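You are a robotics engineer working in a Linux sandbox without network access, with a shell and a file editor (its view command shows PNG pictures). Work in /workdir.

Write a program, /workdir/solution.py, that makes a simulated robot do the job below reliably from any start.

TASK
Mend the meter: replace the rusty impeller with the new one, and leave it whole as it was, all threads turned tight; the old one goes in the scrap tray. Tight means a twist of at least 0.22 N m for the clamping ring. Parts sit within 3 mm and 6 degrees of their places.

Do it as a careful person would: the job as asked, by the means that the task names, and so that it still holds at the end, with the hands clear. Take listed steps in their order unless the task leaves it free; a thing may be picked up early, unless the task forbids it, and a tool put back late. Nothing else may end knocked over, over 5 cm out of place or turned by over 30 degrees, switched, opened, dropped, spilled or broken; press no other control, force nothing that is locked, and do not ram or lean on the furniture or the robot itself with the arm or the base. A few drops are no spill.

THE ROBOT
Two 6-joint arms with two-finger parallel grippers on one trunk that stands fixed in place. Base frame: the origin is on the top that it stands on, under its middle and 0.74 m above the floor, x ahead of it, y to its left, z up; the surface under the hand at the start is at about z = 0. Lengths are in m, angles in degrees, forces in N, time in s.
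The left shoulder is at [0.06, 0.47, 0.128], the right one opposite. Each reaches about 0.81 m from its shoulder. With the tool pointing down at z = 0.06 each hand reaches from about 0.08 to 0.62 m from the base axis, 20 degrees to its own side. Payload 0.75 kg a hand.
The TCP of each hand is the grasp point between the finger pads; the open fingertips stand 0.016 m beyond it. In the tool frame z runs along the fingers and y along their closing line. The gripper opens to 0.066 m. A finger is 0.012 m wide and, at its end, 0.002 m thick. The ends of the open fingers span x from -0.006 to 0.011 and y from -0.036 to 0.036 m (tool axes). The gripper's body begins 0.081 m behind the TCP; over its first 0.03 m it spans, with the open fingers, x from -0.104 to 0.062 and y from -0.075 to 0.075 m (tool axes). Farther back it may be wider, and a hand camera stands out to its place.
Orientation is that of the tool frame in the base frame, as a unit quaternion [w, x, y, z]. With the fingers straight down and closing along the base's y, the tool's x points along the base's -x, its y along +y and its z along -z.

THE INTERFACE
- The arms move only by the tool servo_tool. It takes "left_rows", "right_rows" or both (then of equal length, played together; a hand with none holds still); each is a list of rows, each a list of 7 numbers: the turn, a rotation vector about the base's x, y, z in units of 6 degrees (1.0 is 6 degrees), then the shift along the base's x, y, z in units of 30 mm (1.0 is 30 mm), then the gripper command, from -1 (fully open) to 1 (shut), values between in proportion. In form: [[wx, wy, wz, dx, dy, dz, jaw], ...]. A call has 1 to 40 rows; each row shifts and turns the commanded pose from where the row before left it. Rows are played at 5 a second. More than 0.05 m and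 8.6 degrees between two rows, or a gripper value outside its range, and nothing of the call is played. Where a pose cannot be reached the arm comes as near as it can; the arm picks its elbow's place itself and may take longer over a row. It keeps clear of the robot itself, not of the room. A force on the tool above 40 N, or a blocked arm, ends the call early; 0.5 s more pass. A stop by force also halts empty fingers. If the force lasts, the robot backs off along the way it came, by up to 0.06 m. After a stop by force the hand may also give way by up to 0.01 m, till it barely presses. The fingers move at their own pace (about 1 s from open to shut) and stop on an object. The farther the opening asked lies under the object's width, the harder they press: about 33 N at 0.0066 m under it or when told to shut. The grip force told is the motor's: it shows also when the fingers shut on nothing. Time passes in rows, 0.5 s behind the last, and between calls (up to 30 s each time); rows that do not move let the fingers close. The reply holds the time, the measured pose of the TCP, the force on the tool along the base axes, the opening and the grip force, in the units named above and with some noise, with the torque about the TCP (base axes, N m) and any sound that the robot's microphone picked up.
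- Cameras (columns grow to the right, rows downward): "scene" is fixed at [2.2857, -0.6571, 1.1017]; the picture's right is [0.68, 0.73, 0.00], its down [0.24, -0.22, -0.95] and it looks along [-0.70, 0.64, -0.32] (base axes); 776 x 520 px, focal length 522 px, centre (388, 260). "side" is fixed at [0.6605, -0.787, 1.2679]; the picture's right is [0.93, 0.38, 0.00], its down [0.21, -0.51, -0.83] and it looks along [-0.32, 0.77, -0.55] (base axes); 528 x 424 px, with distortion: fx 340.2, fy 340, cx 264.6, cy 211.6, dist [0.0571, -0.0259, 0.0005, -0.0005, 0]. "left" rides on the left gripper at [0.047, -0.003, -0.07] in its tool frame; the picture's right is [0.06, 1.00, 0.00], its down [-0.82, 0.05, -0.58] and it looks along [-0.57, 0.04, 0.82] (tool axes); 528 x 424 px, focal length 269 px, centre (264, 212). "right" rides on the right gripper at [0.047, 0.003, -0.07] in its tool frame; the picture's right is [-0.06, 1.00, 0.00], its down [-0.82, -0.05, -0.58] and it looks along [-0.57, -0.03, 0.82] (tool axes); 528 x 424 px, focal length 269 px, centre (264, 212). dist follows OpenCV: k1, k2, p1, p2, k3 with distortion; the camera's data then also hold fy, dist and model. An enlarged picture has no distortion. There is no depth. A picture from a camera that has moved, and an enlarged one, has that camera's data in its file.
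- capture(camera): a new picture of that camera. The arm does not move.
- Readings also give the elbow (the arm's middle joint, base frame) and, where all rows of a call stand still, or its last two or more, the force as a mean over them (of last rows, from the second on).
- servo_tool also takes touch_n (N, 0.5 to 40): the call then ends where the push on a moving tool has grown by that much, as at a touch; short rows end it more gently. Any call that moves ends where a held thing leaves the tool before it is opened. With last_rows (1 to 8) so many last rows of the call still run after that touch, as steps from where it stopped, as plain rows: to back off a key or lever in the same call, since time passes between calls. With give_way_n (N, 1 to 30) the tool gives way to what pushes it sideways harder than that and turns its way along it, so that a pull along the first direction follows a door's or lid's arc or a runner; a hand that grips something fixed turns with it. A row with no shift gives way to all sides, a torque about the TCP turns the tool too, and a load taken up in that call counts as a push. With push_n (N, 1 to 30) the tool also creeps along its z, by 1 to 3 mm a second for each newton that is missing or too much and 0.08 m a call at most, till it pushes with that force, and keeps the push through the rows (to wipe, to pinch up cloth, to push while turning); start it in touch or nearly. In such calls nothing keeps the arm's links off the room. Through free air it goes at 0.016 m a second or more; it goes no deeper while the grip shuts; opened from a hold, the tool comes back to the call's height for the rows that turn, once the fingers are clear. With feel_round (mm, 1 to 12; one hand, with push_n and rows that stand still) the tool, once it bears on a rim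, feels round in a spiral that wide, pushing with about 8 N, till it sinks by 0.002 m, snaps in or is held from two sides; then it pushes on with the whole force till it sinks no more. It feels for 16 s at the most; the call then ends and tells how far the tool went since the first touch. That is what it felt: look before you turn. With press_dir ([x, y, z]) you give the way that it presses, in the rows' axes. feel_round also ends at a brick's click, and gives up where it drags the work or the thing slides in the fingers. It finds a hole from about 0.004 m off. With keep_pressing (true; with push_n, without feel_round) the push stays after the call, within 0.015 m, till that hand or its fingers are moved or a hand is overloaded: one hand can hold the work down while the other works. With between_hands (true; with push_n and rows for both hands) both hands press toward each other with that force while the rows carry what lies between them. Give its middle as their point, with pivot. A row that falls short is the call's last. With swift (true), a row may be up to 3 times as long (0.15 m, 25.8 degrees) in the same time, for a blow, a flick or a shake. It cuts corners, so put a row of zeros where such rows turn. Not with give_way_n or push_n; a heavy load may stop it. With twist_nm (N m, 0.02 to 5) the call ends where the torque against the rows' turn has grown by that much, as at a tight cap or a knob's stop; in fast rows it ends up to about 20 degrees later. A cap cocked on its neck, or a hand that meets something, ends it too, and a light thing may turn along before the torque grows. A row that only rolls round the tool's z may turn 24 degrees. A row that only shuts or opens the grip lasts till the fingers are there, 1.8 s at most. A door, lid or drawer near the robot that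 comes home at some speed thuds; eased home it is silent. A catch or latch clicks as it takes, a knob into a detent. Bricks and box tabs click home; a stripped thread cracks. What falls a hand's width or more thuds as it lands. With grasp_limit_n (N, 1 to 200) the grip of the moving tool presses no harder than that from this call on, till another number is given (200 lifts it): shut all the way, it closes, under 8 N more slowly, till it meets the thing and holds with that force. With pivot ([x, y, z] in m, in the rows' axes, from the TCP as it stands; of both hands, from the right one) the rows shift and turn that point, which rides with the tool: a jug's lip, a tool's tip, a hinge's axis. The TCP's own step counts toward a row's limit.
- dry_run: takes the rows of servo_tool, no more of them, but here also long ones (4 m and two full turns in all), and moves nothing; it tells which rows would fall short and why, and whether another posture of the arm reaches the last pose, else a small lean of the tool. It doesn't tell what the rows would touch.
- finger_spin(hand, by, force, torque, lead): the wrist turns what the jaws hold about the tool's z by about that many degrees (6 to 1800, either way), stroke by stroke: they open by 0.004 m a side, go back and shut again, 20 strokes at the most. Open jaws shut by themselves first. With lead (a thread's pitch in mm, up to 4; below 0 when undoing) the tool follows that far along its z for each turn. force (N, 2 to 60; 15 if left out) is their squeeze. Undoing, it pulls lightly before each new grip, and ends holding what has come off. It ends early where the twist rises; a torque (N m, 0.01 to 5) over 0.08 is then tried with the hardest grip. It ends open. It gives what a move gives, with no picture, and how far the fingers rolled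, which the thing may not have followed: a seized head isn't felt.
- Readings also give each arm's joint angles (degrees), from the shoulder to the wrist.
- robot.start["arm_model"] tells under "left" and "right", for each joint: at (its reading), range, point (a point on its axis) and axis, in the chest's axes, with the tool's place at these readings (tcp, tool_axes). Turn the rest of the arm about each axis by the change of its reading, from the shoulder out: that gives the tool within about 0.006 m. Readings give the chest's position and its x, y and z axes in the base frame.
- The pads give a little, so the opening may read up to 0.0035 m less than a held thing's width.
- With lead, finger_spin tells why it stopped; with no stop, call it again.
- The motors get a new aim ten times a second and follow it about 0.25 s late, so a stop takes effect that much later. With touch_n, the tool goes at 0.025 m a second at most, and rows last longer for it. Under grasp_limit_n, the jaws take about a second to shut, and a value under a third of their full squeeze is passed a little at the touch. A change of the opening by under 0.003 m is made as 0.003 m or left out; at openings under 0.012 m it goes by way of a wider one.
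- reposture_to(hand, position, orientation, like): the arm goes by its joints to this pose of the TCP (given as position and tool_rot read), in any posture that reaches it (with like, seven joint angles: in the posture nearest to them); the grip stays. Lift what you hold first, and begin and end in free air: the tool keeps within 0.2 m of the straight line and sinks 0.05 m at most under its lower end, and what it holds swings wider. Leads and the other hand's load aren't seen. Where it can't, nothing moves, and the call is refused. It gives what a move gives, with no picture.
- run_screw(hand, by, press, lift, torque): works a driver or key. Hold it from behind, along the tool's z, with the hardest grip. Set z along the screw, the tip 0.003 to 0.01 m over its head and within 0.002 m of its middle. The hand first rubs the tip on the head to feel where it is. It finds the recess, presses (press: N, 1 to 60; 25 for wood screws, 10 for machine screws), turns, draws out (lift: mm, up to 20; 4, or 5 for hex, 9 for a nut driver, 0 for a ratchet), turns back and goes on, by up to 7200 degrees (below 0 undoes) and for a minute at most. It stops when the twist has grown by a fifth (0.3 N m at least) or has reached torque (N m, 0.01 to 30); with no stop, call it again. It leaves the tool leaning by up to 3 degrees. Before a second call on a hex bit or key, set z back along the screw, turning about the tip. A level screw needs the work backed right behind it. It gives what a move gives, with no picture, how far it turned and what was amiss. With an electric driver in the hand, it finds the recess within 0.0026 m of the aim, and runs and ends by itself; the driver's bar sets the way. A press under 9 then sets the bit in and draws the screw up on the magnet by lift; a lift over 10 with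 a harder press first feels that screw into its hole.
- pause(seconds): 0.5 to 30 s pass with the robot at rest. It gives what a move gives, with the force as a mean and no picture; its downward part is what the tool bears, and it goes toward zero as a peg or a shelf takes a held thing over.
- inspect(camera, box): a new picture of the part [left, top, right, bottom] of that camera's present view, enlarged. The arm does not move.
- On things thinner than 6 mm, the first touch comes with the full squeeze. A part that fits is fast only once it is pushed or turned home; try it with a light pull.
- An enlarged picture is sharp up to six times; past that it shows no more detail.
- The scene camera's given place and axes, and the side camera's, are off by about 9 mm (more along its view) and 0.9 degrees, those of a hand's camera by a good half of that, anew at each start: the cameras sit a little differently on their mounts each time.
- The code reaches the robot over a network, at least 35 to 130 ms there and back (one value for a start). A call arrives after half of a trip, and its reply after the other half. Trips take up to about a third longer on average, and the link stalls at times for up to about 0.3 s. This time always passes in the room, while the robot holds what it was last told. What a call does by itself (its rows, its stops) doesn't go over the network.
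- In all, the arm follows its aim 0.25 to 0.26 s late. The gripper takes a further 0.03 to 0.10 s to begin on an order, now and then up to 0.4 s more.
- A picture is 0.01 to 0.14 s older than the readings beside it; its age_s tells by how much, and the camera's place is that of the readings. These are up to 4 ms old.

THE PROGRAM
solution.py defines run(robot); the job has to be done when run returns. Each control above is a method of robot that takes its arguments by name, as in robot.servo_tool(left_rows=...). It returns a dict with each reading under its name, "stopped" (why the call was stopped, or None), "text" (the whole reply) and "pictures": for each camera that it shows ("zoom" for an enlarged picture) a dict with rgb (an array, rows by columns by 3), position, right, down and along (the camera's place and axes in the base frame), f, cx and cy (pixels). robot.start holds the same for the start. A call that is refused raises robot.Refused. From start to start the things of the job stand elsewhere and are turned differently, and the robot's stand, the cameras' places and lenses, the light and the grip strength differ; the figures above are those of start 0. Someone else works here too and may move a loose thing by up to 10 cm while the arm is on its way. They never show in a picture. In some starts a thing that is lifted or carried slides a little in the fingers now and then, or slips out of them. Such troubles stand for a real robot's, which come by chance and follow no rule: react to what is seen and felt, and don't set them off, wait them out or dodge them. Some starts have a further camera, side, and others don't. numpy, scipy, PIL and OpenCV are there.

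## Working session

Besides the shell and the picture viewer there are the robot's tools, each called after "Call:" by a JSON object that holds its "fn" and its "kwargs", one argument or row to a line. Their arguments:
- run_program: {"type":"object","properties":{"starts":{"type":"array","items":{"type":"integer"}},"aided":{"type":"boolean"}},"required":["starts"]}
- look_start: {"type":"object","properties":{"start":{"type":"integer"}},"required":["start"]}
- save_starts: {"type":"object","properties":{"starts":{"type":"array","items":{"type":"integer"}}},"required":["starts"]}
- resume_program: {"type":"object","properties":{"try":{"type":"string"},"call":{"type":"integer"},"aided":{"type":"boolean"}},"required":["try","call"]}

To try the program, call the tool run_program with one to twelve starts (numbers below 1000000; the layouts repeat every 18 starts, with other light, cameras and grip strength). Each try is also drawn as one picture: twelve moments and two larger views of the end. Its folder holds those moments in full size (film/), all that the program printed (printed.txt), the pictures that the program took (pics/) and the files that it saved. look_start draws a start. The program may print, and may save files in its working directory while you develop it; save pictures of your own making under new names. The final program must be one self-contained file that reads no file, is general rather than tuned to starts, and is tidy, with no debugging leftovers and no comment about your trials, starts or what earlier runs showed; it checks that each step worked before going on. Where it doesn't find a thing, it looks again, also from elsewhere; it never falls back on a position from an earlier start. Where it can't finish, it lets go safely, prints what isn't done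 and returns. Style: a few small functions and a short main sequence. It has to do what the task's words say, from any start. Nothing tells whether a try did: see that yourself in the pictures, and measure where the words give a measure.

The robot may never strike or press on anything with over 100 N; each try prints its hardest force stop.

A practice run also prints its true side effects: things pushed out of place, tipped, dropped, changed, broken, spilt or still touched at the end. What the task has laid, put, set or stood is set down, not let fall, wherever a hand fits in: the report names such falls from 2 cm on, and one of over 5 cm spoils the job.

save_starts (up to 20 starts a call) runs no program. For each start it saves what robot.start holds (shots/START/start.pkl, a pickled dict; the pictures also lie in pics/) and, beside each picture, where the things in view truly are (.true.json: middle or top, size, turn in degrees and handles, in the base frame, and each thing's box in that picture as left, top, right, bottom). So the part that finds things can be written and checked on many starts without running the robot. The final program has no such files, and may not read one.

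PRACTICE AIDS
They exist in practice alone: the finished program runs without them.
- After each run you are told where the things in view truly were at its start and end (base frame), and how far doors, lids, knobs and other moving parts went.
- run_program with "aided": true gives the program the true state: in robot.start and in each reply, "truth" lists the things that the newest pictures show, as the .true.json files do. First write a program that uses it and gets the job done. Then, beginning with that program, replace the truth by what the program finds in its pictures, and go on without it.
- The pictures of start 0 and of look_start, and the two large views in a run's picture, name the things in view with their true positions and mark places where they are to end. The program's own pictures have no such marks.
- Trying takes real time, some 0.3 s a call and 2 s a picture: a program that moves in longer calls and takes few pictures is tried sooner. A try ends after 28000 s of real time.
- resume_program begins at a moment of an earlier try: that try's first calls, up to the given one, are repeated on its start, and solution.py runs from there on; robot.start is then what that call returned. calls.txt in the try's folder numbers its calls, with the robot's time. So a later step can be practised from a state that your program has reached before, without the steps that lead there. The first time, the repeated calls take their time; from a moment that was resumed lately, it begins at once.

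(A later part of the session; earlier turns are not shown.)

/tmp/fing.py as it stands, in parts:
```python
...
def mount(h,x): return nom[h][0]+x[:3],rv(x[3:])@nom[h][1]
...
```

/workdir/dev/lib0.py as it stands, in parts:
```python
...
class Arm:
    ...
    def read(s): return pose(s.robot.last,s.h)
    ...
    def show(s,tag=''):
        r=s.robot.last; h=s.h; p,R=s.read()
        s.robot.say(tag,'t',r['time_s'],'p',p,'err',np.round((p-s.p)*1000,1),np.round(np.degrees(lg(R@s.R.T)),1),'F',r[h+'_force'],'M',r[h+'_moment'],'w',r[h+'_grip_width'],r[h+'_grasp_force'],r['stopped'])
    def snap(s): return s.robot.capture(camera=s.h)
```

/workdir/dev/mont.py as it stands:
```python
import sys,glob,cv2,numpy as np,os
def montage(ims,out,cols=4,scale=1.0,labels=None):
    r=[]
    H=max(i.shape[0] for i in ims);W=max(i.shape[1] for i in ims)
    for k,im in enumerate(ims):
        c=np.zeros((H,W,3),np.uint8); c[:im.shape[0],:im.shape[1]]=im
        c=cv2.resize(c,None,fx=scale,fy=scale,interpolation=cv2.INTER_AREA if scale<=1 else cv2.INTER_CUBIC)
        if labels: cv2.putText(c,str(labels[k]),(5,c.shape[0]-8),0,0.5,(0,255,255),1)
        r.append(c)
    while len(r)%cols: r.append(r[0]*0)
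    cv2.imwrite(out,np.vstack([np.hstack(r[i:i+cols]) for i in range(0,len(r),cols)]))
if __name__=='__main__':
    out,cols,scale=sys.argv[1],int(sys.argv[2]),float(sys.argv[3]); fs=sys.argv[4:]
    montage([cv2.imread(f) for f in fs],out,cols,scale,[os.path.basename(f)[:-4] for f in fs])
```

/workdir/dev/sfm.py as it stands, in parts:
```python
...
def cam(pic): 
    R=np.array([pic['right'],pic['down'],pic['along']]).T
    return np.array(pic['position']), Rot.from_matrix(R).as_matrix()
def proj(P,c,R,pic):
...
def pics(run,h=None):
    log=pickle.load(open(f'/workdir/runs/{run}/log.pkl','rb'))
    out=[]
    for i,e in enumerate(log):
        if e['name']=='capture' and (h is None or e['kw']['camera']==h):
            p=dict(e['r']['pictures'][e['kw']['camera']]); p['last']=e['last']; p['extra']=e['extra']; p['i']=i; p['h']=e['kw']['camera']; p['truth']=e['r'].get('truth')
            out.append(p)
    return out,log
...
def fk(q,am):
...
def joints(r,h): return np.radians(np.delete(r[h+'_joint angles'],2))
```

```bash
cd /workdir; mkdir -p src; cat > src/10_geometry.py <<'EOF'
"""Mend the water meter: swap its rusty impeller for the new one.

The hand cameras are calibrated on the fingers and located on the grain of the
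bench, which tells where each hand truly is. The meter is taken apart onto free
bench, the impellers are swapped, and the parts go back in reverse order.
Lengths are in metres and angles in radians unless a name says otherwise.
"""
from collections import namedtuple

import cv2
import numpy as np
from scipy.ndimage import map_coordinates
from scipy.optimize import least_squares
from scipy.spatial.transform import Rotation

MM = 0.001
DEG = np.pi / 180
UP = np.array([0.0, 0.0, 1.0])


class Trouble(Exception):
    """A step that did not work out."""


# ------------------------------------------------------------------ geometry

def turn(vector):
    return Rotation.from_rotvec(vector).as_matrix()


def turn_vector(matrix):
    return Rotation.from_matrix(matrix).as_rotvec()


def wrap(angle):
    return (angle + np.pi) % (2 * np.pi) - np.pi


def norm(vector):
    return np.linalg.norm(vector, axis=-1)


class Pose(namedtuple("Pose", "p R")):
    """A place and the axes there; `a @ b` is b, given in a, seen from outside."""

    def __matmul__(self, other):
        return Pose(self.p + self.R @ other.p, self.R @ other.R)

    def inverse(self):
        return Pose(-self.R.T @ self.p, self.R.T)

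    def place(self, points):
        return self.p + np.asarray(points) @ self.R.T

    def nudged(self, step):
        return Pose(self.p + step[:3], turn(step[3:]) @ self.R)

    def step_to(self, other):
        return np.r_[other.p - self.p, turn_vector(other.R @ self.R.T)]

    def raised(self, height):
        return Pose(self.p + height * UP, self.R)

    @property
    def yaw(self):
        return np.arctan2(-self.R[0, 1], self.R[1, 1])


def upright(xy, z=0.0, yaw=0.0):
    return Pose(np.array([xy[0], xy[1], z]), turn(yaw * UP))


def pointing_down(xy, z, yaw):
    return upright(xy, z, yaw) @ Pose(np.zeros(3), np.diag([-1.0, 1.0, -1.0]))


def circle(radius, z, count=48):
    angles = np.arange(count) * 2 * np.pi / count
    return np.c_[radius * np.cos(angles), radius * np.sin(angles), np.full(count, z)]

EOF
cat > src/20_view.py <<'EOF'

# ------------------------------------------------------------------ pictures

class View:
    """A picture and the pose of the camera that took it."""

    def __init__(self, picture, pose=None):
        self.rgb = picture["rgb"]
        self.f = picture["f"]
        self.centre = np.array([picture["cx"], picture["cy"]]) - 0.5
        axes = np.array([picture["right"], picture["down"], picture["along"]]).T
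        self.told = Pose(np.array(picture["position"]), Rotation.from_matrix(axes).as_matrix())
        self.pose = pose or self.told
        self.clear = np.ones(self.rgb.shape[:2], np.uint8)

    def pixels(self, points, pose=None):
        pose = pose or self.pose
        local = (points - pose.p) @ pose.R
        return local[..., :2] / np.maximum(local[..., 2:], 1e-4) * self.f + self.centre

    def on_plane(self, pixels, z, pose=None):
        pose = pose or self.pose
        pixels = np.atleast_2d(pixels)
        rays = np.c_[(pixels - self.centre) / self.f, np.ones(len(pixels))] @ pose.R.T
        return pose.p + rays * ((z - pose.p[2]) / rays[:, 2:])

    def sample(self, image, points):
        """The image at a grid of 3-D points; zero outside the picture."""
        pixels = np.clip(self.pixels(points), -99, 9999).astype(np.float32)
        return cv2.remap(image, pixels[..., 0], pixels[..., 1], cv2.INTER_LINEAR)

    def edges(self, image, pixels, normals, reach, signed=False):
        """The strongest edge within reach along each normal: its offset and strength."""
        offsets = np.arange(-reach, reach + 0.01, 0.25)
        spots = pixels[:, None] + offsets[:, None] * normals[:, None]
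        spots = spots.astype(np.float32)
        slope = np.gradient(cv2.remap(image, spots[..., 0], spots[..., 1], cv2.INTER_CUBIC), 0.25, axis=1)
        slope = slope if signed else norm(slope)
        best = slope.argmax(axis=1)
        inside = (best > 0) & (best < len(offsets) - 1)
        return offsets[best], slope.max(axis=1) * inside


def grid(centre, half, step, z=0.0):
    """Points of a level square; rows run along y and columns along x."""
    ticks = np.arange(-half, half + step / 2, step)
    x, y = np.meshgrid(centre[0] + ticks, centre[1] + ticks)
    return np.stack([x, y, np.full_like(x, z)], axis=-1)


def blur(image, sigma):
    return cv2.GaussianBlur(image.astype(np.float32), (0, 0), sigma)


def disc(radius):
    return cv2.getStructuringElement(cv2.MORPH_ELLIPSE, (2 * radius + 1,) * 2)

EOF
cat > /tmp/a.py <<'EOF'
import sys; sys.path.insert(0,'/workdir/dev')
from sfm import *
from mont import montage
import glob
ims=[]
for run in sorted(glob.glob('runs/005*')):
  P,log=pics(run[5:])
  ims+=[P[i]['rgb'][:,:,::-1] for i in (2,3,4,10,25)]
montage(ims,'my/m.png',5,0.6)
for s in range(18):
    d=pickle.load(open(f'shots/{s}/start.pkl','rb'))
    print(s,end=' ')
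    for h in('left','right'):
        im=d['pictures'][h]['rgb'][60:130,20:250].astype(float).reshape(-1,3); m=np.median(im,0); print(m,np.round(np.log(m[0]/m[1]),2),np.round(np.log(m[2]/m[1]),2),end='  |  ')
    print()
EOF
python3 /tmp/a.py
```

```text
0 [224. 188. 139.] 0.18 -0.3  |  [197. 166. 124.] 0.17 -0.29  |  
1 [175. 145. 107.] 0.19 -0.3  |  [195. 164. 120.] 0.17 -0.31  |  
2 [166. 132.  91.] 0.23 -0.37  |  [194. 166. 121.] 0.16 -0.32  |  
3 [231. 191. 137.] 0.19 -0.33  |  [214. 179. 131.] 0.18 -0.31  |  
4 [175. 147. 106.] 0.17 -0.33  |  [182. 158. 117.] 0.14 -0.3  |  
5 [227. 191. 141.] 0.17 -0.3  |  [123. 123. 119.] 0.0 -0.03  |  
6 [200. 165. 117.] 0.19 -0.34  |  [225. 182. 130.] 0.21 -0.34  |  
7 [254. 219. 149.] 0.15 -0.39  |  [188. 156. 107.] 0.19 -0.38  |  
8 [82. 78. 70.] 0.05 -0.11  |  [209. 178. 131.] 0.16 -0.31  |  
9 [209. 176. 130.] 0.17 -0.3  |  [198. 166. 121.] 0.18 -0.32  |  
10 [208. 172. 120.] 0.19 -0.36  |  [172. 148. 105.] 0.15 -0.34  |  
11 [197. 164. 121.] 0.18 -0.3  |  [100.  99.  92.] 0.01 -0.07  |  
12 [173. 142. 101.] 0.2 -0.34  |  [182. 155. 112.] 0.16 -0.32  |  
13 [206. 167. 113.] 0.21 -0.39  |  [78. 74. 64.] 0.05 -0.15  |  
14 [73. 70. 62.] 0.04 -0.12  |  [194. 159. 111.] 0.2 -0.36  |  
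15 [170. 138.  95.] 0.21 -0.37  |  [227. 186. 132.] 0.2 -0.34  |  
16 [251. 205. 142.] 0.2 -0.37  |  [245. 195. 135.] 0.23 -0.37  |  
17 [194. 162. 116.] 0.18 -0.33  |  [102.  97.  85.] 0.05 -0.13  |  
```

View /workdir/my/m.png

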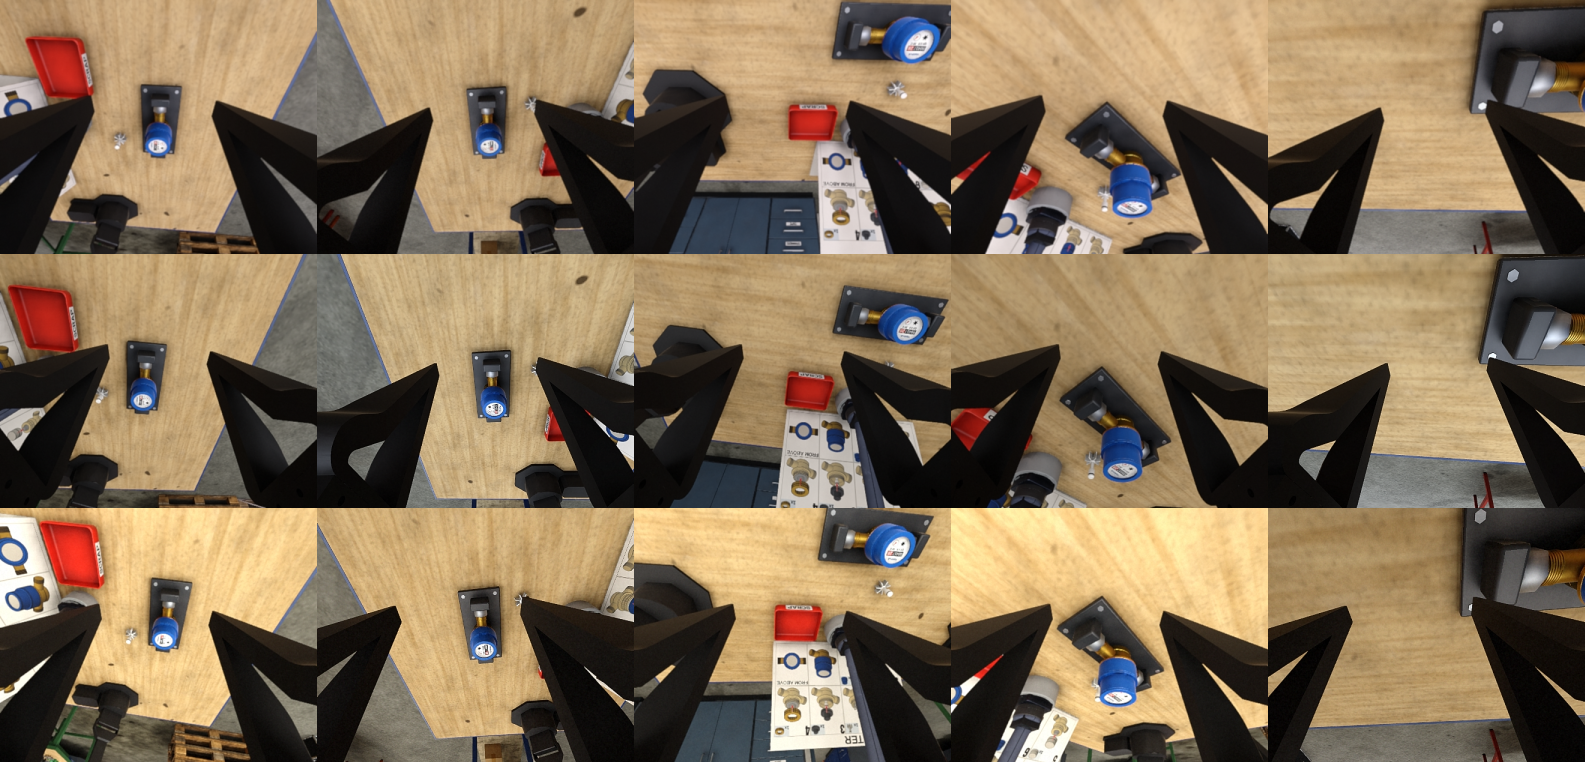

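```bash
cd /workdir; cat > src/30_bench.py <<'EOF'

# ----------------------------------------------------- the bench and its grain

WOOD_TINT = np.array([0.18, -0.33])
BOLTS = np.array([[x, y, 13.7] for x in (-97.5, 97.5) for y in (-37.85, 37.85)]) * MM


def tint_of(rgb):
    """Log brightness, and the log ratios of red and of blue to green."""
    logs = np.log(blur(rgb, 0.8) + 4)
    return logs[..., 1], logs[..., [0, 2]] - logs[..., 1:2]


def wood_tint(views):
    """The commonest tint of what lies bright and close under a camera."""
    tints = []
    for view in views:
        light, tint = (part[:130:4, ::4] for part in tint_of(view.rgb))
        tints.append(tint[light > np.median(light) - 0.1])
    tints = np.vstack(tints)
    counts, red, blue = np.histogram2d(*tints.T, bins=80, range=[[-0.8, 1.2], [-1.3, 0.7]])
    i, j = np.unravel_index(blur(counts, 1).argmax(), counts.shape)
    return tints[norm(tints - [red[i:i + 2].mean(), blue[j:j + 2].mean()]) < 0.08].mean(axis=0)


def balance(view, wood):
    """Give the view brightness and tint relative to the wood, and a mask of the wood."""
    light, tint = tint_of(view.rgb)
    alike = (norm(tint - wood) < 0.1) & (light > np.log(60))
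    level = np.median(light[alike]) if alike.sum() > 2000 else np.log(165)
    view.light, view.tint = light - level, tint - wood + WOOD_TINT
    glare = (view.rgb[..., 0] > 248) & (view.tint[..., 1] < -0.13) & (view.tint[..., 1] > -0.45)
    view.wood = (((norm(tint - wood) < 0.14) | glare) & (view.light > -0.6)).astype(np.uint8)


def grain_features(view):
    """Spots in the grain, as pixels and descriptors, found in a view from straight above."""
    height = view.pose.p[2]
    middle = view.on_plane(view.centre - [0, 20], 0.0)[0]
    points = grid(middle, 1.15 * height, height / 280)
    wood = cv2.erode(cv2.morphologyEx(view.wood & view.clear, cv2.MORPH_OPEN, disc(4)), disc(3))
    mask = view.sample(wood.astype(np.float32), points).round()
    grey = np.log(view.sample(view.rgb.mean(axis=2, dtype=np.float32), points) + 4)
    detail = (grey - blur(grey * mask, 8) / (blur(mask, 8) + 1e-3)) * mask
    image = np.clip(128 + 1300 * detail, 0, 255).astype(np.uint8)
    finder = cv2.SIFT_create(1500, 3, 0.02, 10, 1.6, True)
    spots, descriptors = finder.detectAndCompute(image, cv2.erode(mask.astype(np.uint8), disc(4)))
    if len(spots) < 12:
        return None
    places = points[0, 0] + np.c_[[spot.pt for spot in spots], np.zeros(len(spots))] * height / 280
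    return view.pixels(places), descriptors


def match_grain(one, other, slack):
    """Pixels of the same spots in two views, or None."""
    (pixels, descriptors), (other_pixels, other_descriptors) = one.grain, other.grain
    pairs = cv2.BFMatcher().knnMatch(descriptors, other_descriptors, k=2)
    pairs = np.array([(a.queryIdx, a.trainIdx) for a, b in pairs if a.distance < 0.8 * b.distance], int)
    if len(pairs) < 12:
        return None
    here, there = pixels[pairs[:, 0]], other_pixels[pairs[:, 1]]
    close = norm(one.on_plane(here, 0.0) - other.on_plane(there, 0.0)) < slack
    here, there = here[close], there[close]
    if len(here) < 12:
        return None
    agree = cv2.findHomography(here, there, cv2.RANSAC, 1.2)[1]
    if agree is None or agree.sum() < 12:
        return None
    chosen = np.flatnonzero(agree)
    chosen = chosen[::1 + len(chosen) // 100]
    return here[chosen], there[chosen]


def find_bolts(view, meter, slack):
    """The bolts of the meter's base plate that show clearly, and their pixels."""
    found = []
    for bolt in BOLTS:
        place = meter.place(bolt)
        points = grid(place, slack + 8 * MM, 0.25 * MM, place[2])
        seen = view.sample(view.clear.astype(np.float32), points) > 0.99
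        grey = view.sample(view.rgb.mean(axis=2, dtype=np.float32), points)
        relief = cv2.morphologyEx(grey, cv2.MORPH_TOPHAT, np.ones((45, 45)))
        inner = np.where(norm(points - place) < slack, blur(relief, 8), 0)
        row, column = np.unravel_index(inner.argmax(), inner.shape)
        away = norm(points - points[row, column])
        head, around = away < 2.5 * MM, (away > 5.5 * MM) & (away < 7.5 * MM)
        bright, dark = np.median(grey[head]), np.median(grey[around])
        if not seen[away < 7.5 * MM].all() or bright < 1.5 * dark + 10:
            continue
        blob = grey > (bright + dark) / 2
        if blob[around].mean() < 0.03 and 30 < blob[away < 5.5 * MM].sum() / 16 < 75:
            found.append((bolt, view.pixels(points[blob & (away < 5.5 * MM)].mean(axis=0))))
    return found


def adjust(free, factors, rounds=8):
    """Move the poses of the free things till the factors, (things, misfit), agree."""
    slots = {id(thing): slice(6 * i, 6 * i + 6) for i, thing in enumerate(free)}
    for step in range(rounds):
        normal, slope = np.zeros((6 * len(free),) * 2), np.zeros(6 * len(free))
        for things, misfit, robust in factors:
            poses = [thing.pose for thing in things]
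            error = misfit(*poses)
            weights = 1 / (1 + (error / max(0.5, 8 / 2 ** step)) ** 2) / 0.3 ** 2 if robust else 1
            moving = [(i, slots[id(thing)]) for i, thing in enumerate(things) if id(thing) in slots]
            rates = [np.array([misfit(*poses[:i], poses[i].nudged(nudge), *poses[i + 1:]) - error
                               for nudge in 1e-6 * np.eye(6)]) / 1e-6 for i, _ in moving]
            for (_, rows), rate in zip(moving, rates):
                slope[rows] += (rate * weights) @ error
                for (_, columns), other in zip(moving, rates):
                    normal[rows, columns] += (rate * weights) @ other.T
        change = np.linalg.solve(normal, -slope)
        for thing in free:
            thing.pose = thing.pose.nudged(change[slots[id(thing)]])
    return np.linalg.inv(normal)


def near(thing, sigmas):
    """A factor that holds a thing near its present pose."""
    start = thing.pose
    return [thing], lambda pose: start.step_to(pose) / sigmas, False


def grain_factor(one, other, here, there):
    return [one, other], lambda a, b: (other.pixels(one.on_plane(here, 0.0, a), b) - there).ravel(), True


def bolt_factor(view, meter, bolt, pixel):
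    return [view, meter], lambda camera, pose: view.pixels(pose.place(bolt), camera) - pixel, True


class Bench:
    """The located views of the bench, and the pose of the meter on it."""

    def __init__(self):
        self.views = []
        self.pose = None

    def links(self, view, slack, count=5):
        """Grain factors between a view and the earlier views most like it."""
        def unlike(other):
            apart = view.on_plane(view.centre - [0, 110], 0.0) - other.on_plane(other.centre - [0, 110], 0.0)
            return norm(apart[0]) + 0.7 * abs(view.pose.p[2] - other.pose.p[2])

        factors = []
        view.grain = grain_features(view)
        for other in sorted(self.views, key=unlike)[:3 * count] if view.grain else []:
            match = match_grain(view, other, slack)
            if match:
                factors.append(grain_factor(view, other, *match))
            if len(factors) == count:
                break
        return factors

    def bolt_factors(self, view, slack):
        return [bolt_factor(view, self, *found) for found in find_bolts(view, self.pose, slack)]

EOF
cat > src/25_fingers.py <<'EOF'

# ------------------------------------------------ the fingers in their camera

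FULL_OPENING = 0.066
FINGER_OUTLINE = np.array([[13.2, 12.2, -10.0], [8.35, 0.03, 15.6], [-1.5, -0.27, 15.0], [-23.5, 5.8, -45.0]]) * MM


def finger_points(points, side, opening):
    return (points + [0, opening / 2, 0]) * [1, side, 1]


def calibrate_mount(views, mount):
    """The camera's pose in the tool frame, from the outline of the open fingers."""
    view = views[0]
    image = blur(np.percentile([each.rgb.mean(axis=2) for each in views], 80, axis=0), 0.7)
    lines = [(side, finger_points(FINGER_OUTLINE[i:i + 2], side, FULL_OPENING)) for side in (-1, 1) for i in range(3)]

    def across(side, ends):
        along = (ends[1] - ends[0]) / norm(ends[1] - ends[0])
        return side * np.array([-along[1], along[0]])

    def misfit(step, found):
        errors = [step / np.repeat([20 * MM, 2 * DEG], 3)]
        for (side, line), spots in zip(lines, found):
            ends = view.pixels(line, mount.nudged(step))
            errors.append((spots - ends[0]) @ across(side, ends))
        return np.concatenate(errors)

    step = np.zeros(6)
    for reach in (45, 35, 25, 15, 8, 4, 3):
        found = []
        for side, line in lines:
            ends = view.pixels(line, mount.nudged(step))
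            spots = np.linspace(*ends, 24)[4:-4]
            spots = spots[(abs(spots - view.centre) < view.centre - 12).all(axis=1)]
            normals = np.tile(across(side, ends), (len(spots), 1))
            offsets, strength = view.edges(image, spots, normals, reach, signed=True)
            found.append((spots + offsets[:, None] * normals)[strength > 5])
        fit = least_squares(misfit, step, args=(found,), loss="cauchy", f_scale=reach / 6, x_scale=0.01)
        step = fit.x
    if len(fit.fun) < 50 or np.median(abs(fit.fun)) > 0.5:
        raise Trouble("a hand camera does not show its fingers clearly")
    return mount.nudged(step)


def finger_shadow(view, mount, opening):
    """A mask of where the fingers and their carriages stand in the picture."""
    mask = np.zeros(view.rgb.shape[:2], np.uint8)
    carriage = np.array([[-40, 10, -62], [18, 120, -55], [26, 120, -36], [24, 16, -36]]) * MM
    for side in (-1, 1):
        outline = view.pixels(finger_points(np.vstack([FINGER_OUTLINE, carriage]), side, opening), mount)
        cv2.fillPoly(mask, [outline.round().astype(np.int32)], 1)
    return cv2.dilate(mask, disc(3))

EOF
cat > dev/build.py <<'EOF'
import glob,sys
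src=''.join(open(f).read() for f in sorted(glob.glob('/workdir/src/*.py')))
open('/workdir/dev/core.py','w').write(src.rstrip()+'\n')
if 'sol' in sys.argv: open('/workdir/solution.py','w').write(src.rstrip()+'\n')
EOF
python3 dev/build.py; cat > /tmp/kin.py <<'EOF'
import sys; sys.path.insert(0,'/workdir/dev')
import sfm
from core import *
from mont import montage
import glob,pickle,time
np.set_printoptions(precision=4, suppress=True, linewidth=200)
def nominal(side): return Pose(np.array([.0473,-.0028*side,-.07]),Rotation.from_matrix(np.array([[.06*side,.9982,0],[-.8166,.0492*side,-.5751],[-.5741,.0344*side,.818]]).T).as_matrix())
ims=[]
for run in sorted(glob.glob('runs/005*')):
    P,log=sfm.pics(run[5:]); V={}; out={}
    B=Bench(); B.pose=upright([.245,0],0,np.pi/2); F=[near(B,np.r_[1e-5,1e-5,1e-5,1e-5,1e-5,1e-5])]
    mounts={}
    t=time.time()
    for h,s in(('left',1),('right',-1)):
        V[h]=[View(p) for p in P if p['h']==h]
        w=wood_tint(V[h][:4]); m=calibrate_mount(V[h][:5],nominal(s)); mounts[h]=m
        print(run,h,w,np.round(nominal(s).step_to(m)*np.repeat([1000,57.3],3),2), np.round(m.step_to(calibrate_mount(V[h][5:10],nominal(s)))*np.repeat([1000,57.3],3),2))
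        for v,p in zip(V[h],[p for p in P if p['h']==h]):
            balance(v,w); v.tool=v.told@nominal(s).inverse(); v.pose=v.tool@m; v.clear=1-finger_shadow(v,m,.066); v.p=p
            L=B.links(v,.06); F+=L+[near(v,np.repeat([.02,.1],3))]; B.views.append(v); v.nl=len(L)
        for op in (.066,): 
            im=V[h][3].rgb[:,:,::-1].copy(); im[...,2]|=finger_shadow(v,m,op)*80; im[...,0]|=V[h][3].wood*255; ims.append(im)
    print(time.time()-t)
    adjust(B.views,F,5); print(time.time()-t)
    B.pose=upright([.245,0],0,np.pi/2)
    FB=[f for v in B.views for f in B.bolt_factors(v,.01)]
    adjust(B.views,F+FB); print(time.time()-t,len(FB),np.median([norm(f[1](*[t.pose for t in f[0]])) for f in FB]))
    for h in V:
        out[h]=[]
        for v in V[h]:
            e=v.tool.step_to(v.pose@mounts[h].inverse())
            out[h].append((sfm.joints(v.p['last'],h),e,v.tool))
            if run.endswith('t4'): print(h,v.nl,np.round(v.tool.p,3),np.round(np.degrees(out[h][-1][0])),np.round(e*np.repeat([1000,57.3],3),2))
    pickle.dump((out,log[0]['r']['arm_model']),open(f'/tmp/kin_{run[-1]}.pkl','wb'))
montage(ims,'my/m.png',3,0.7)
EOF
python3 /tmp/kin.py
```

```text
runs/005_start1 left [ 0.1773 -0.285 ] [-2.38  1.55  7.06 -0.91 -0.29  0.33] [-0.15  0.15 -0.16  0.04  0.16  0.09]
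runs/005_start1 right [ 0.1705 -0.3006] [ 6.26 -2.85 -4.42  0.3   0.08  1.12] [-0.09  0.09 -0.11  0.02  0.08  0.05]
8.382762670516968
8.865330457687378
10.583074808120728 67 0.14661031005744646
runs/005_start4 left [ 0.1701 -0.3269] [  2.55  -1.59 -11.88  -0.23   0.14  -0.75] [-0.14 -0.1  -0.09 -0.03  0.1  -0.04]
runs/005_start4 right [ 0.1381 -0.292 ] [10.25 -6.22 -8.54  0.39  0.04  0.27] [ 0.12 -0.03  0.17 -0.02 -0.12 -0.01]
7.847156286239624
8.287192583084106
9.888880252838135 64 0.17402657369517302
left 0 [0.25  0.199 0.315] [ 55.  -2.  75.   0. 109.  55.] [ 1.99 -3.23 -3.74  1.63 -2.71  1.89]
left 1 [0.25  0.199 0.319] [ 55.  -2.  74.  -0. 109. -35.] [ 2.05 -3.   -3.84  1.7  -2.31  2.01]
left 2 [0.251 0.198 0.32 ] [  55.   -2.   74.   -0.  109. -125.] [ 2.12 -3.09 -3.71  2.15 -2.3   2.  ]
left 3 [0.249 0.198 0.203] [ 55.  -4. 100.   0.  86. -36.] [ 3.16 -1.5  -3.2   1.76 -2.37  0.86]
left 4 [0.202 0.15  0.156] [ 66.   0. 104.   0.  76.  20.] [ 3.15 -2.04 -3.6   1.15 -2.73  0.41]
left 5 [0.348 0.153 0.148] [ 48.  15.  85.  -0.  81. -87.] [ 1.21 -1.29 -2.8   2.06 -2.13  0.68]
left 5 [0.378 0.298 0.1  ] [ 28.   6. 107.  -0.  68. -63.] [ 1.2  -0.26 -1.58  2.44 -1.26 -0.02]
left 5 [0.413 0.401 0.1  ] [  11.    6.  108.    0.   68. -149.] [-0.03 -0.86 -0.86  2.9  -0.47  0.1 ]
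left 5 [0.298 0.421 0.104] [ 12. -16. 131.   0.  66.  -9.] [ 0.58  0.81 -1.14  2.4  -0.7  -0.  ]
left 5 [0.174 0.256 0.103] [ 62. -16. 131.  -0.  66.   2.] [ 4.52 -1.16 -2.55  1.27 -2.49 -0.09]
left 5 [0.177 0.254 0.103] [ 61. -15. 131.   0.  65. 121.] [ 4.18 -1.94 -2.48  1.54 -2.81 -0.09]
left 5 [0.05  0.207 0.123] [ 92. -14. 125.   0.  69.   3.] [ 5.14 -3.86 -3.73  0.12 -2.81  0.17]
left 5 [0.246 0.154 0.101] [ 60.   7. 106.   0.  68.  59.] [ 2.2  -1.63 -3.12  1.4  -2.71  0.05]
left 5 [0.248 0.151 0.107] [ 60.   6. 106.   0.  68.  59.] [ 2.12 -1.65 -2.91  1.36 -2.7   0.12]
left 5 [0.246 0.155 0.107] [ 59.   7. 105.   0.  70.  59.] [ 2.37 -1.61 -3.47  1.39 -2.74  0.06]
left 5 [0.204 0.004 0.199] [73. 28. 56.  0. 98. 72.] [ 0.68 -2.32 -5.57  0.97 -3.22  1.44]
left 5 [0.244 0.001 0.144] [68. 31. 61.  0. 89. 69.] [ 0.85 -1.8  -5.13  1.13 -3.11  1.06]
left 5 [0.244 0.003 0.139] [ 68.  32.  61.   0.  89. -21.] [ 1.1  -1.8  -4.95  1.2  -2.76  1.05]
left 5 [0.244 0.001 0.138] [  68.   32.   61.   -0.   89. -111.] [ 1.86 -1.68 -4.87  1.64 -2.89  1.13]
left 5 [0.244 0.002 0.138] [ 68.  32.  61.   0.  89. -22.] [ 1.3  -1.51 -4.94  1.32 -2.75  0.94]
right 5 [ 0.254 -0.195  0.318] [ 55.  -1.  74.   0. 109.  54.] [ 4.33 -0.46 -1.43 -3.6  -3.07 -1.49]
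right 5 [ 0.249 -0.196  0.318] [ 55.  -2.  74.   0. 110. -35.] [ 7.26 -3.22 -1.13 -4.   -2.79 -1.54]
right 5 [ 0.249 -0.198  0.32 ] [  55.   -2.   73.   -0.  110. -125.] [ 9.66 -0.5  -1.33 -4.21 -3.15 -1.56]
right 5 [ 0.248 -0.197  0.203] [ 55.  -5.  99.   0.  86. -36.] [ 8.63 -4.58 -0.49 -4.13 -2.96  0.25]
right 5 [ 0.201 -0.15   0.156] [ 66.  -1. 104.   0.  77.  20.] [ 7.56 -3.43 -1.   -3.18 -3.53  0.95]
right 5 [ 0.344 -0.151  0.151] [ 48.  15.  84.   0.  82. -87.] [ 7.24 -3.04 -0.7  -4.67 -2.62  0.57]
right 5 [ 0.378 -0.299  0.098] [ 28.   6. 107.   0.  69. -63.] [ 3.31 -4.52  1.09 -4.89 -0.88  1.66]
right 5 [ 0.41  -0.399  0.1  ] [  11.    6.  107.   -0.   69. -149.] [ 3.86 -1.88  2.04 -5.22  0.1   1.63]
right 5 [ 0.3   -0.42   0.105] [ 11. -16. 131.   0.  66. -10.] [ 0.04 -4.29  1.56 -4.6   0.24  1.82]
right 5 [ 0.177 -0.254  0.103] [ 61. -16. 131.   0.  66.   1.] [ 9.12 -4.63  0.27 -3.44 -2.98  1.86]
right 5 [ 0.178 -0.255  0.103] [ 62. -16. 131.  -0.  66. 121.] [ 9.13  0.04  0.06 -3.29 -3.5   1.84]
right 5 [ 0.05  -0.203  0.123] [ 92. -14. 125.   0.  70.   2.] [13.9  -1.24 -0.52 -1.64 -4.17  1.55]
right 5 [ 0.249 -0.154  0.102] [ 59.   6. 106.   0.  68.  58.] [ 4.72 -1.87 -0.76 -3.42 -3.17  1.66]
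right 5 [ 0.251 -0.15   0.105] [ 59.   6. 105.   0.  68.  59.] [ 4.76 -1.6  -0.78 -3.38 -3.19  1.58]
right 5 [ 0.249 -0.154  0.106] [ 59.   6. 105.   0.  70.  59.] [ 4.93 -1.57 -0.97 -3.42 -3.2   1.57]
right 5 [ 0.209 -0.003  0.197] [72. 28. 55.  0. 98. 72.] [ 3.94 -0.67 -2.7  -2.71 -4.08 -0.7 ]
right 5 [ 0.248 -0.001  0.141] [68. 31. 61.  0. 89. 68.] [ 3.4  -0.89 -1.89 -3.02 -3.96 -0.05]
right 5 [ 0.244 -0.     0.139] [ 68.  31.  61.   0.  89. -22.] [ 6.39 -3.48 -1.94 -3.36 -3.74 -0.1 ]
right 5 [ 0.242 -0.003  0.139] [  68.   32.   61.    0.   89. -111.] [ 9.25 -0.88 -2.25 -3.6  -4.1  -0.02]
right 5 [0.244 0.    0.139] [ 68.  32.  60.   0.  89. -22.] [ 6.35 -3.42 -2.21 -3.4  -3.76 -0.04]
runs/005_start7 left [ 0.1624 -0.3721] [ 0.75  1.62 -1.18  0.25  0.57 -0.24] [-0.01 -0.15  0.07 -0.07 -0.03 -0.06]
runs/005_start7 right [ 0.1803 -0.3673] [-5.79  8.59  7.11 -0.11 -0.36  0.72] [ 0.01 -0.09 -0.05 -0.04  0.03 -0.05]
7.746153116226196
8.161267518997192
9.740847110748291 65 0.17405512152528993
```

View /workdir/my/m.png

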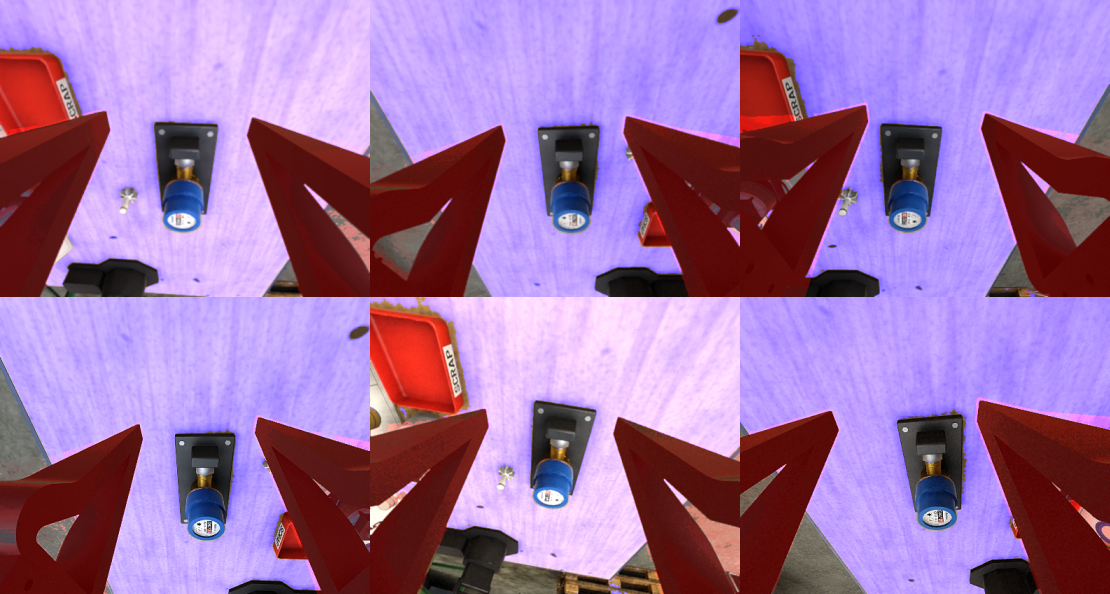

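```bash
cd /workdir; cat > /tmp/kin2.py <<'EOF'
import sys; sys.path.insert(0,'/workdir/dev')
import sfm
from core import *
import pickle
np.set_printoptions(precision=2, suppress=True, linewidth=200)
def skew(v): return np.array([[0,-v[2],v[1]],[v[2],0,-v[0]],[-v[1],v[0],0]])
for s in '147':
    out,am=pickle.load(open(f'/tmp/kin_{s}.pkl','rb'))
    for h in out:
      for variant in ('joint+tool','+grav','+base','+scale'):
        A=[];b=[]
        for q,e,tool in out[h]:
            p,R,J=sfm.fk(q,am[h]); T=np.zeros((6,6)); T[:3,:3]=R;T[3:,3:]=R
            cols=[J*DEG,T*np.repeat([MM,DEG],3)]
            if variant!='joint+tool':
                Jw=J[:3,:3]+np.cross(J[3:,:3].T,-R[:,2]*0.2).T
                cols.append(J[:,1:3]*Jw[2,1:3]*DEG*3)
            if variant in('+base','+scale'):
                Bm=np.eye(6); Bm[:3,3:]=-skew(p-np.array(am[h]['point'][0])); cols.append(Bm*np.repeat([MM,DEG],3))
            if variant=='+scale':
                cols.append(J*(q-np.radians([55,10,90,0,80,0]))*DEG)
            A.append(np.hstack(cols));b.append(e)
        W=np.tile(np.repeat([1/.0003,1/(.1*DEG)],3),len(A)); A=np.vstack(A);b=np.concatenate(b)
        n=A.shape[1]; x=np.linalg.lstsq(np.vstack([A*W[:,None],np.eye(n)/4]),np.r_[b*W,np.zeros(n)],rcond=None)[0]
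        r=(b-A@x).reshape(-1,6)*np.repeat([1000,57.3],3)
        print(s,h,variant,'res',r.std(0), x if variant in('+grav','+base') else '')
EOF
python3 /tmp/kin2.py
```

```text
1 left joint+tool res [1.19 1.35 0.86 0.07 0.06 0.2 ] 
1 left +grav res [1.01 1.3  0.77 0.11 0.09 0.2 ] [-1.42  0.44 -3.28  2.79  1.3  -1.53  0.11  0.82  1.95  0.29 -0.07  1.53  0.55 -3.48]
1 left +base res [0.27 0.67 0.48 0.06 0.06 0.17] [-0.4  -0.6  -2.66  2.48  1.14 -1.19  0.2   0.25  3.91  0.2  -0.06  1.19  0.08 -3.46  2.93 -0.88  2.13 -0.18  0.41  0.4 ]
1 left +scale res [0.23 0.42 0.27 0.04 0.03 0.16] 
1 right joint+tool res [0.99 0.84 0.52 0.06 0.05 0.11] 
1 right +grav res [1.03 0.81 0.43 0.08 0.05 0.11] [ 1.    0.29 -0.65 -1.94 -0.59  0.11 -0.05  0.08  0.57 -0.26 -0.17  0.11  0.18 -0.84]
1 right +base res [0.28 0.57 0.39 0.07 0.05 0.09] [ 0.36 -0.3  -2.43 -2.09 -0.44 -0.03  0.23 -0.3   4.88 -0.25 -0.2  -0.03  0.11 -3.2  -1.92  3.    3.28 -0.09  0.2   0.36]
1 right +scale res [0.22 0.41 0.2  0.04 0.04 0.09] 
4 left joint+tool res [1.38 0.99 0.93 0.12 0.06 0.08] 
4 left +grav res [1.46 0.85 0.85 0.11 0.05 0.08] [ 1.36  0.75 -1.73 -3.05 -0.47  1.27 -0.29 -0.24 -0.25  0.13 -0.15 -1.27  0.12 -1.93]
4 left +base res [0.27 0.5  0.36 0.08 0.07 0.05] [ 0.42  0.37 -2.36 -2.74 -0.25  0.99  0.17  0.11  4.31  0.22 -0.17 -0.99  0.1  -3.05  0.93 -3.34  3.06  0.15 -0.45 -0.42]
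4 left +scale res [0.21 0.22 0.17 0.05 0.05 0.06] 
4 right joint+tool res [1.57 1.68 1.36 0.08 0.15 0.08] 
4 right +grav res [1.69 1.64 0.97 0.13 0.18 0.08] [ 1.45  2.08 -2.6  -4.87  0.95  0.82  1.78 -0.36 -3.23 -0.22  0.12  0.82  0.6  -1.89]
4 right +base res [0.25 0.39 0.39 0.06 0.04 0.04] [ 0.71 -0.17 -1.8  -4.6   1.23  0.78  2.62 -0.14  2.63 -0.27  0.04  0.78  0.06 -2.24  5.14  4.01  3.38 -0.55 -0.1   0.71]
4 right +scale res [0.13 0.18 0.18 0.03 0.03 0.05] 
7 left joint+tool res [1.05 0.87 1.   0.08 0.1  0.07] 
7 left +grav res [0.95 0.83 0.9  0.12 0.15 0.07] [-2.75 -1.52 -1.8   7.93 -0.99  0.35  0.69 -0.02  2.21  0.11 -0.24 -0.35 -0.05 -3.04]
7 left +base res [0.32 0.47 0.35 0.08 0.05 0.05] [-1.32 -0.15 -2.28  7.74 -1.2   0.42  0.23  0.05  4.08  0.08 -0.17 -0.42  0.2  -2.97 -2.11  1.67  3.45 -0.51 -0.02  1.32]
7 left +scale res [0.25 0.21 0.18 0.06 0.05 0.04] 
7 right joint+tool res [0.97 0.77 0.46 0.06 0.07 0.07] 
7 right +grav res [0.98 0.77 0.46 0.06 0.06 0.07] [ 0.6  -0.02  0.24 -0.67 -1.04  1.34  0.14  0.4   1.05 -0.18  0.1   1.34  0.05 -0.03]
7 right +base res [0.33 0.35 0.35 0.07 0.07 0.04] [ 0.12 -0.31 -1.92 -0.85 -0.91  1.18  0.32 -0.12  4.02 -0.16  0.08  1.18  0.09 -2.62 -3.1   2.62  2.18 -0.06  0.22  0.12]
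7 right +scale res [0.25 0.19 0.18 0.05 0.07 0.04] 
```

```bash
cd /workdir; cat > /tmp/a.py <<'EOF'
import sys; sys.path.insert(0,'/workdir/dev')
import sfm
from core import *
from mont import montage
def nominal(side): return Pose(np.array([.0473,-.0028*side,-.07]),Rotation.from_matrix(np.array([[.06*side,.9982,0],[-.8166,.0492*side,-.5751],[-.5741,.0344*side,.818]]).T).as_matrix())
P,log=sfm.pics('005_start4'); ims=[]
for h,s in(('left',1),('right',-1)):
    V=[View(p) for p in P if p['h']==h]
    for p,v in list(zip([p for p in P if p['h']==h],V))[:20:3]:
        tool=Pose(*sfm.pose(p['last'],h)); print(h,np.round(nominal(s).step_to(tool.inverse()@v.told)*np.repeat([1000,57.3],3),2),p['f'],p['last'][h+'_grip_width'])
    m=calibrate_mount(V[:5],nominal(s)); im=cv2.resize(V[16].rgb[:,:,::-1],None,fx=2,fy=2,interpolation=cv2.INTER_CUBIC)
    for side in(-1,1):
        cv2.polylines(im,[((V[0].pixels(finger_points(FINGER_OUTLINE,side,.066),m)*2+.5)*16).astype(np.int32)],False,(0,255,0),1,cv2.LINE_AA,4)
    ims.append(im)
montage(ims,'my/m.png',2,0.75)
EOF
python3 /tmp/a.py
```

```text
left [ 0.14  0.23 -0.18 -0.04  0.03 -0.15] 269.3 0.066
left [-0.24 -0.35  0.25 -0.05  0.02 -0.19] 269.3 0.066
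left [-0.14 -0.62  0.01  0.02 -0.07 -0.16] 269.3 0.066
left [-0.44 -0.38 -0.01 -0.03 -0.03 -0.21] 269.3 0.066
left [-0.33 -0.11  0.31 -0.04  0.03 -0.09] 269.3 0.066
left [-0.37 -0.79 -0.13  0.08  0.04 -0.14] 269.3 0.066
left [-0.51  0.76  0.25 -0.05 -0.11  0.19] 269.3 0.066
right [-1.56 -0.3   3.63  0.11  0.06 -0.09] 269.3 0.066
right [-2.81  0.21  3.68  0.05 -0.06 -0.12] 269.3 0.066
right [-2.78  0.16  3.27  0.02 -0.08 -0.06] 269.3 0.066
right [-2.98  0.09  3.04 -0.03 -0.05 -0.06] 269.3 0.066
right [-2.84  1.04  2.6  -0.16  0.01  0.24] 269.3 0.066
right [-2.22  1.12  2.98 -0.11 -0.06 -0.01] 269.3 0.066
right [-2.79 -0.7   3.09  0.    0.   -0.14] 269.3 0.066
```

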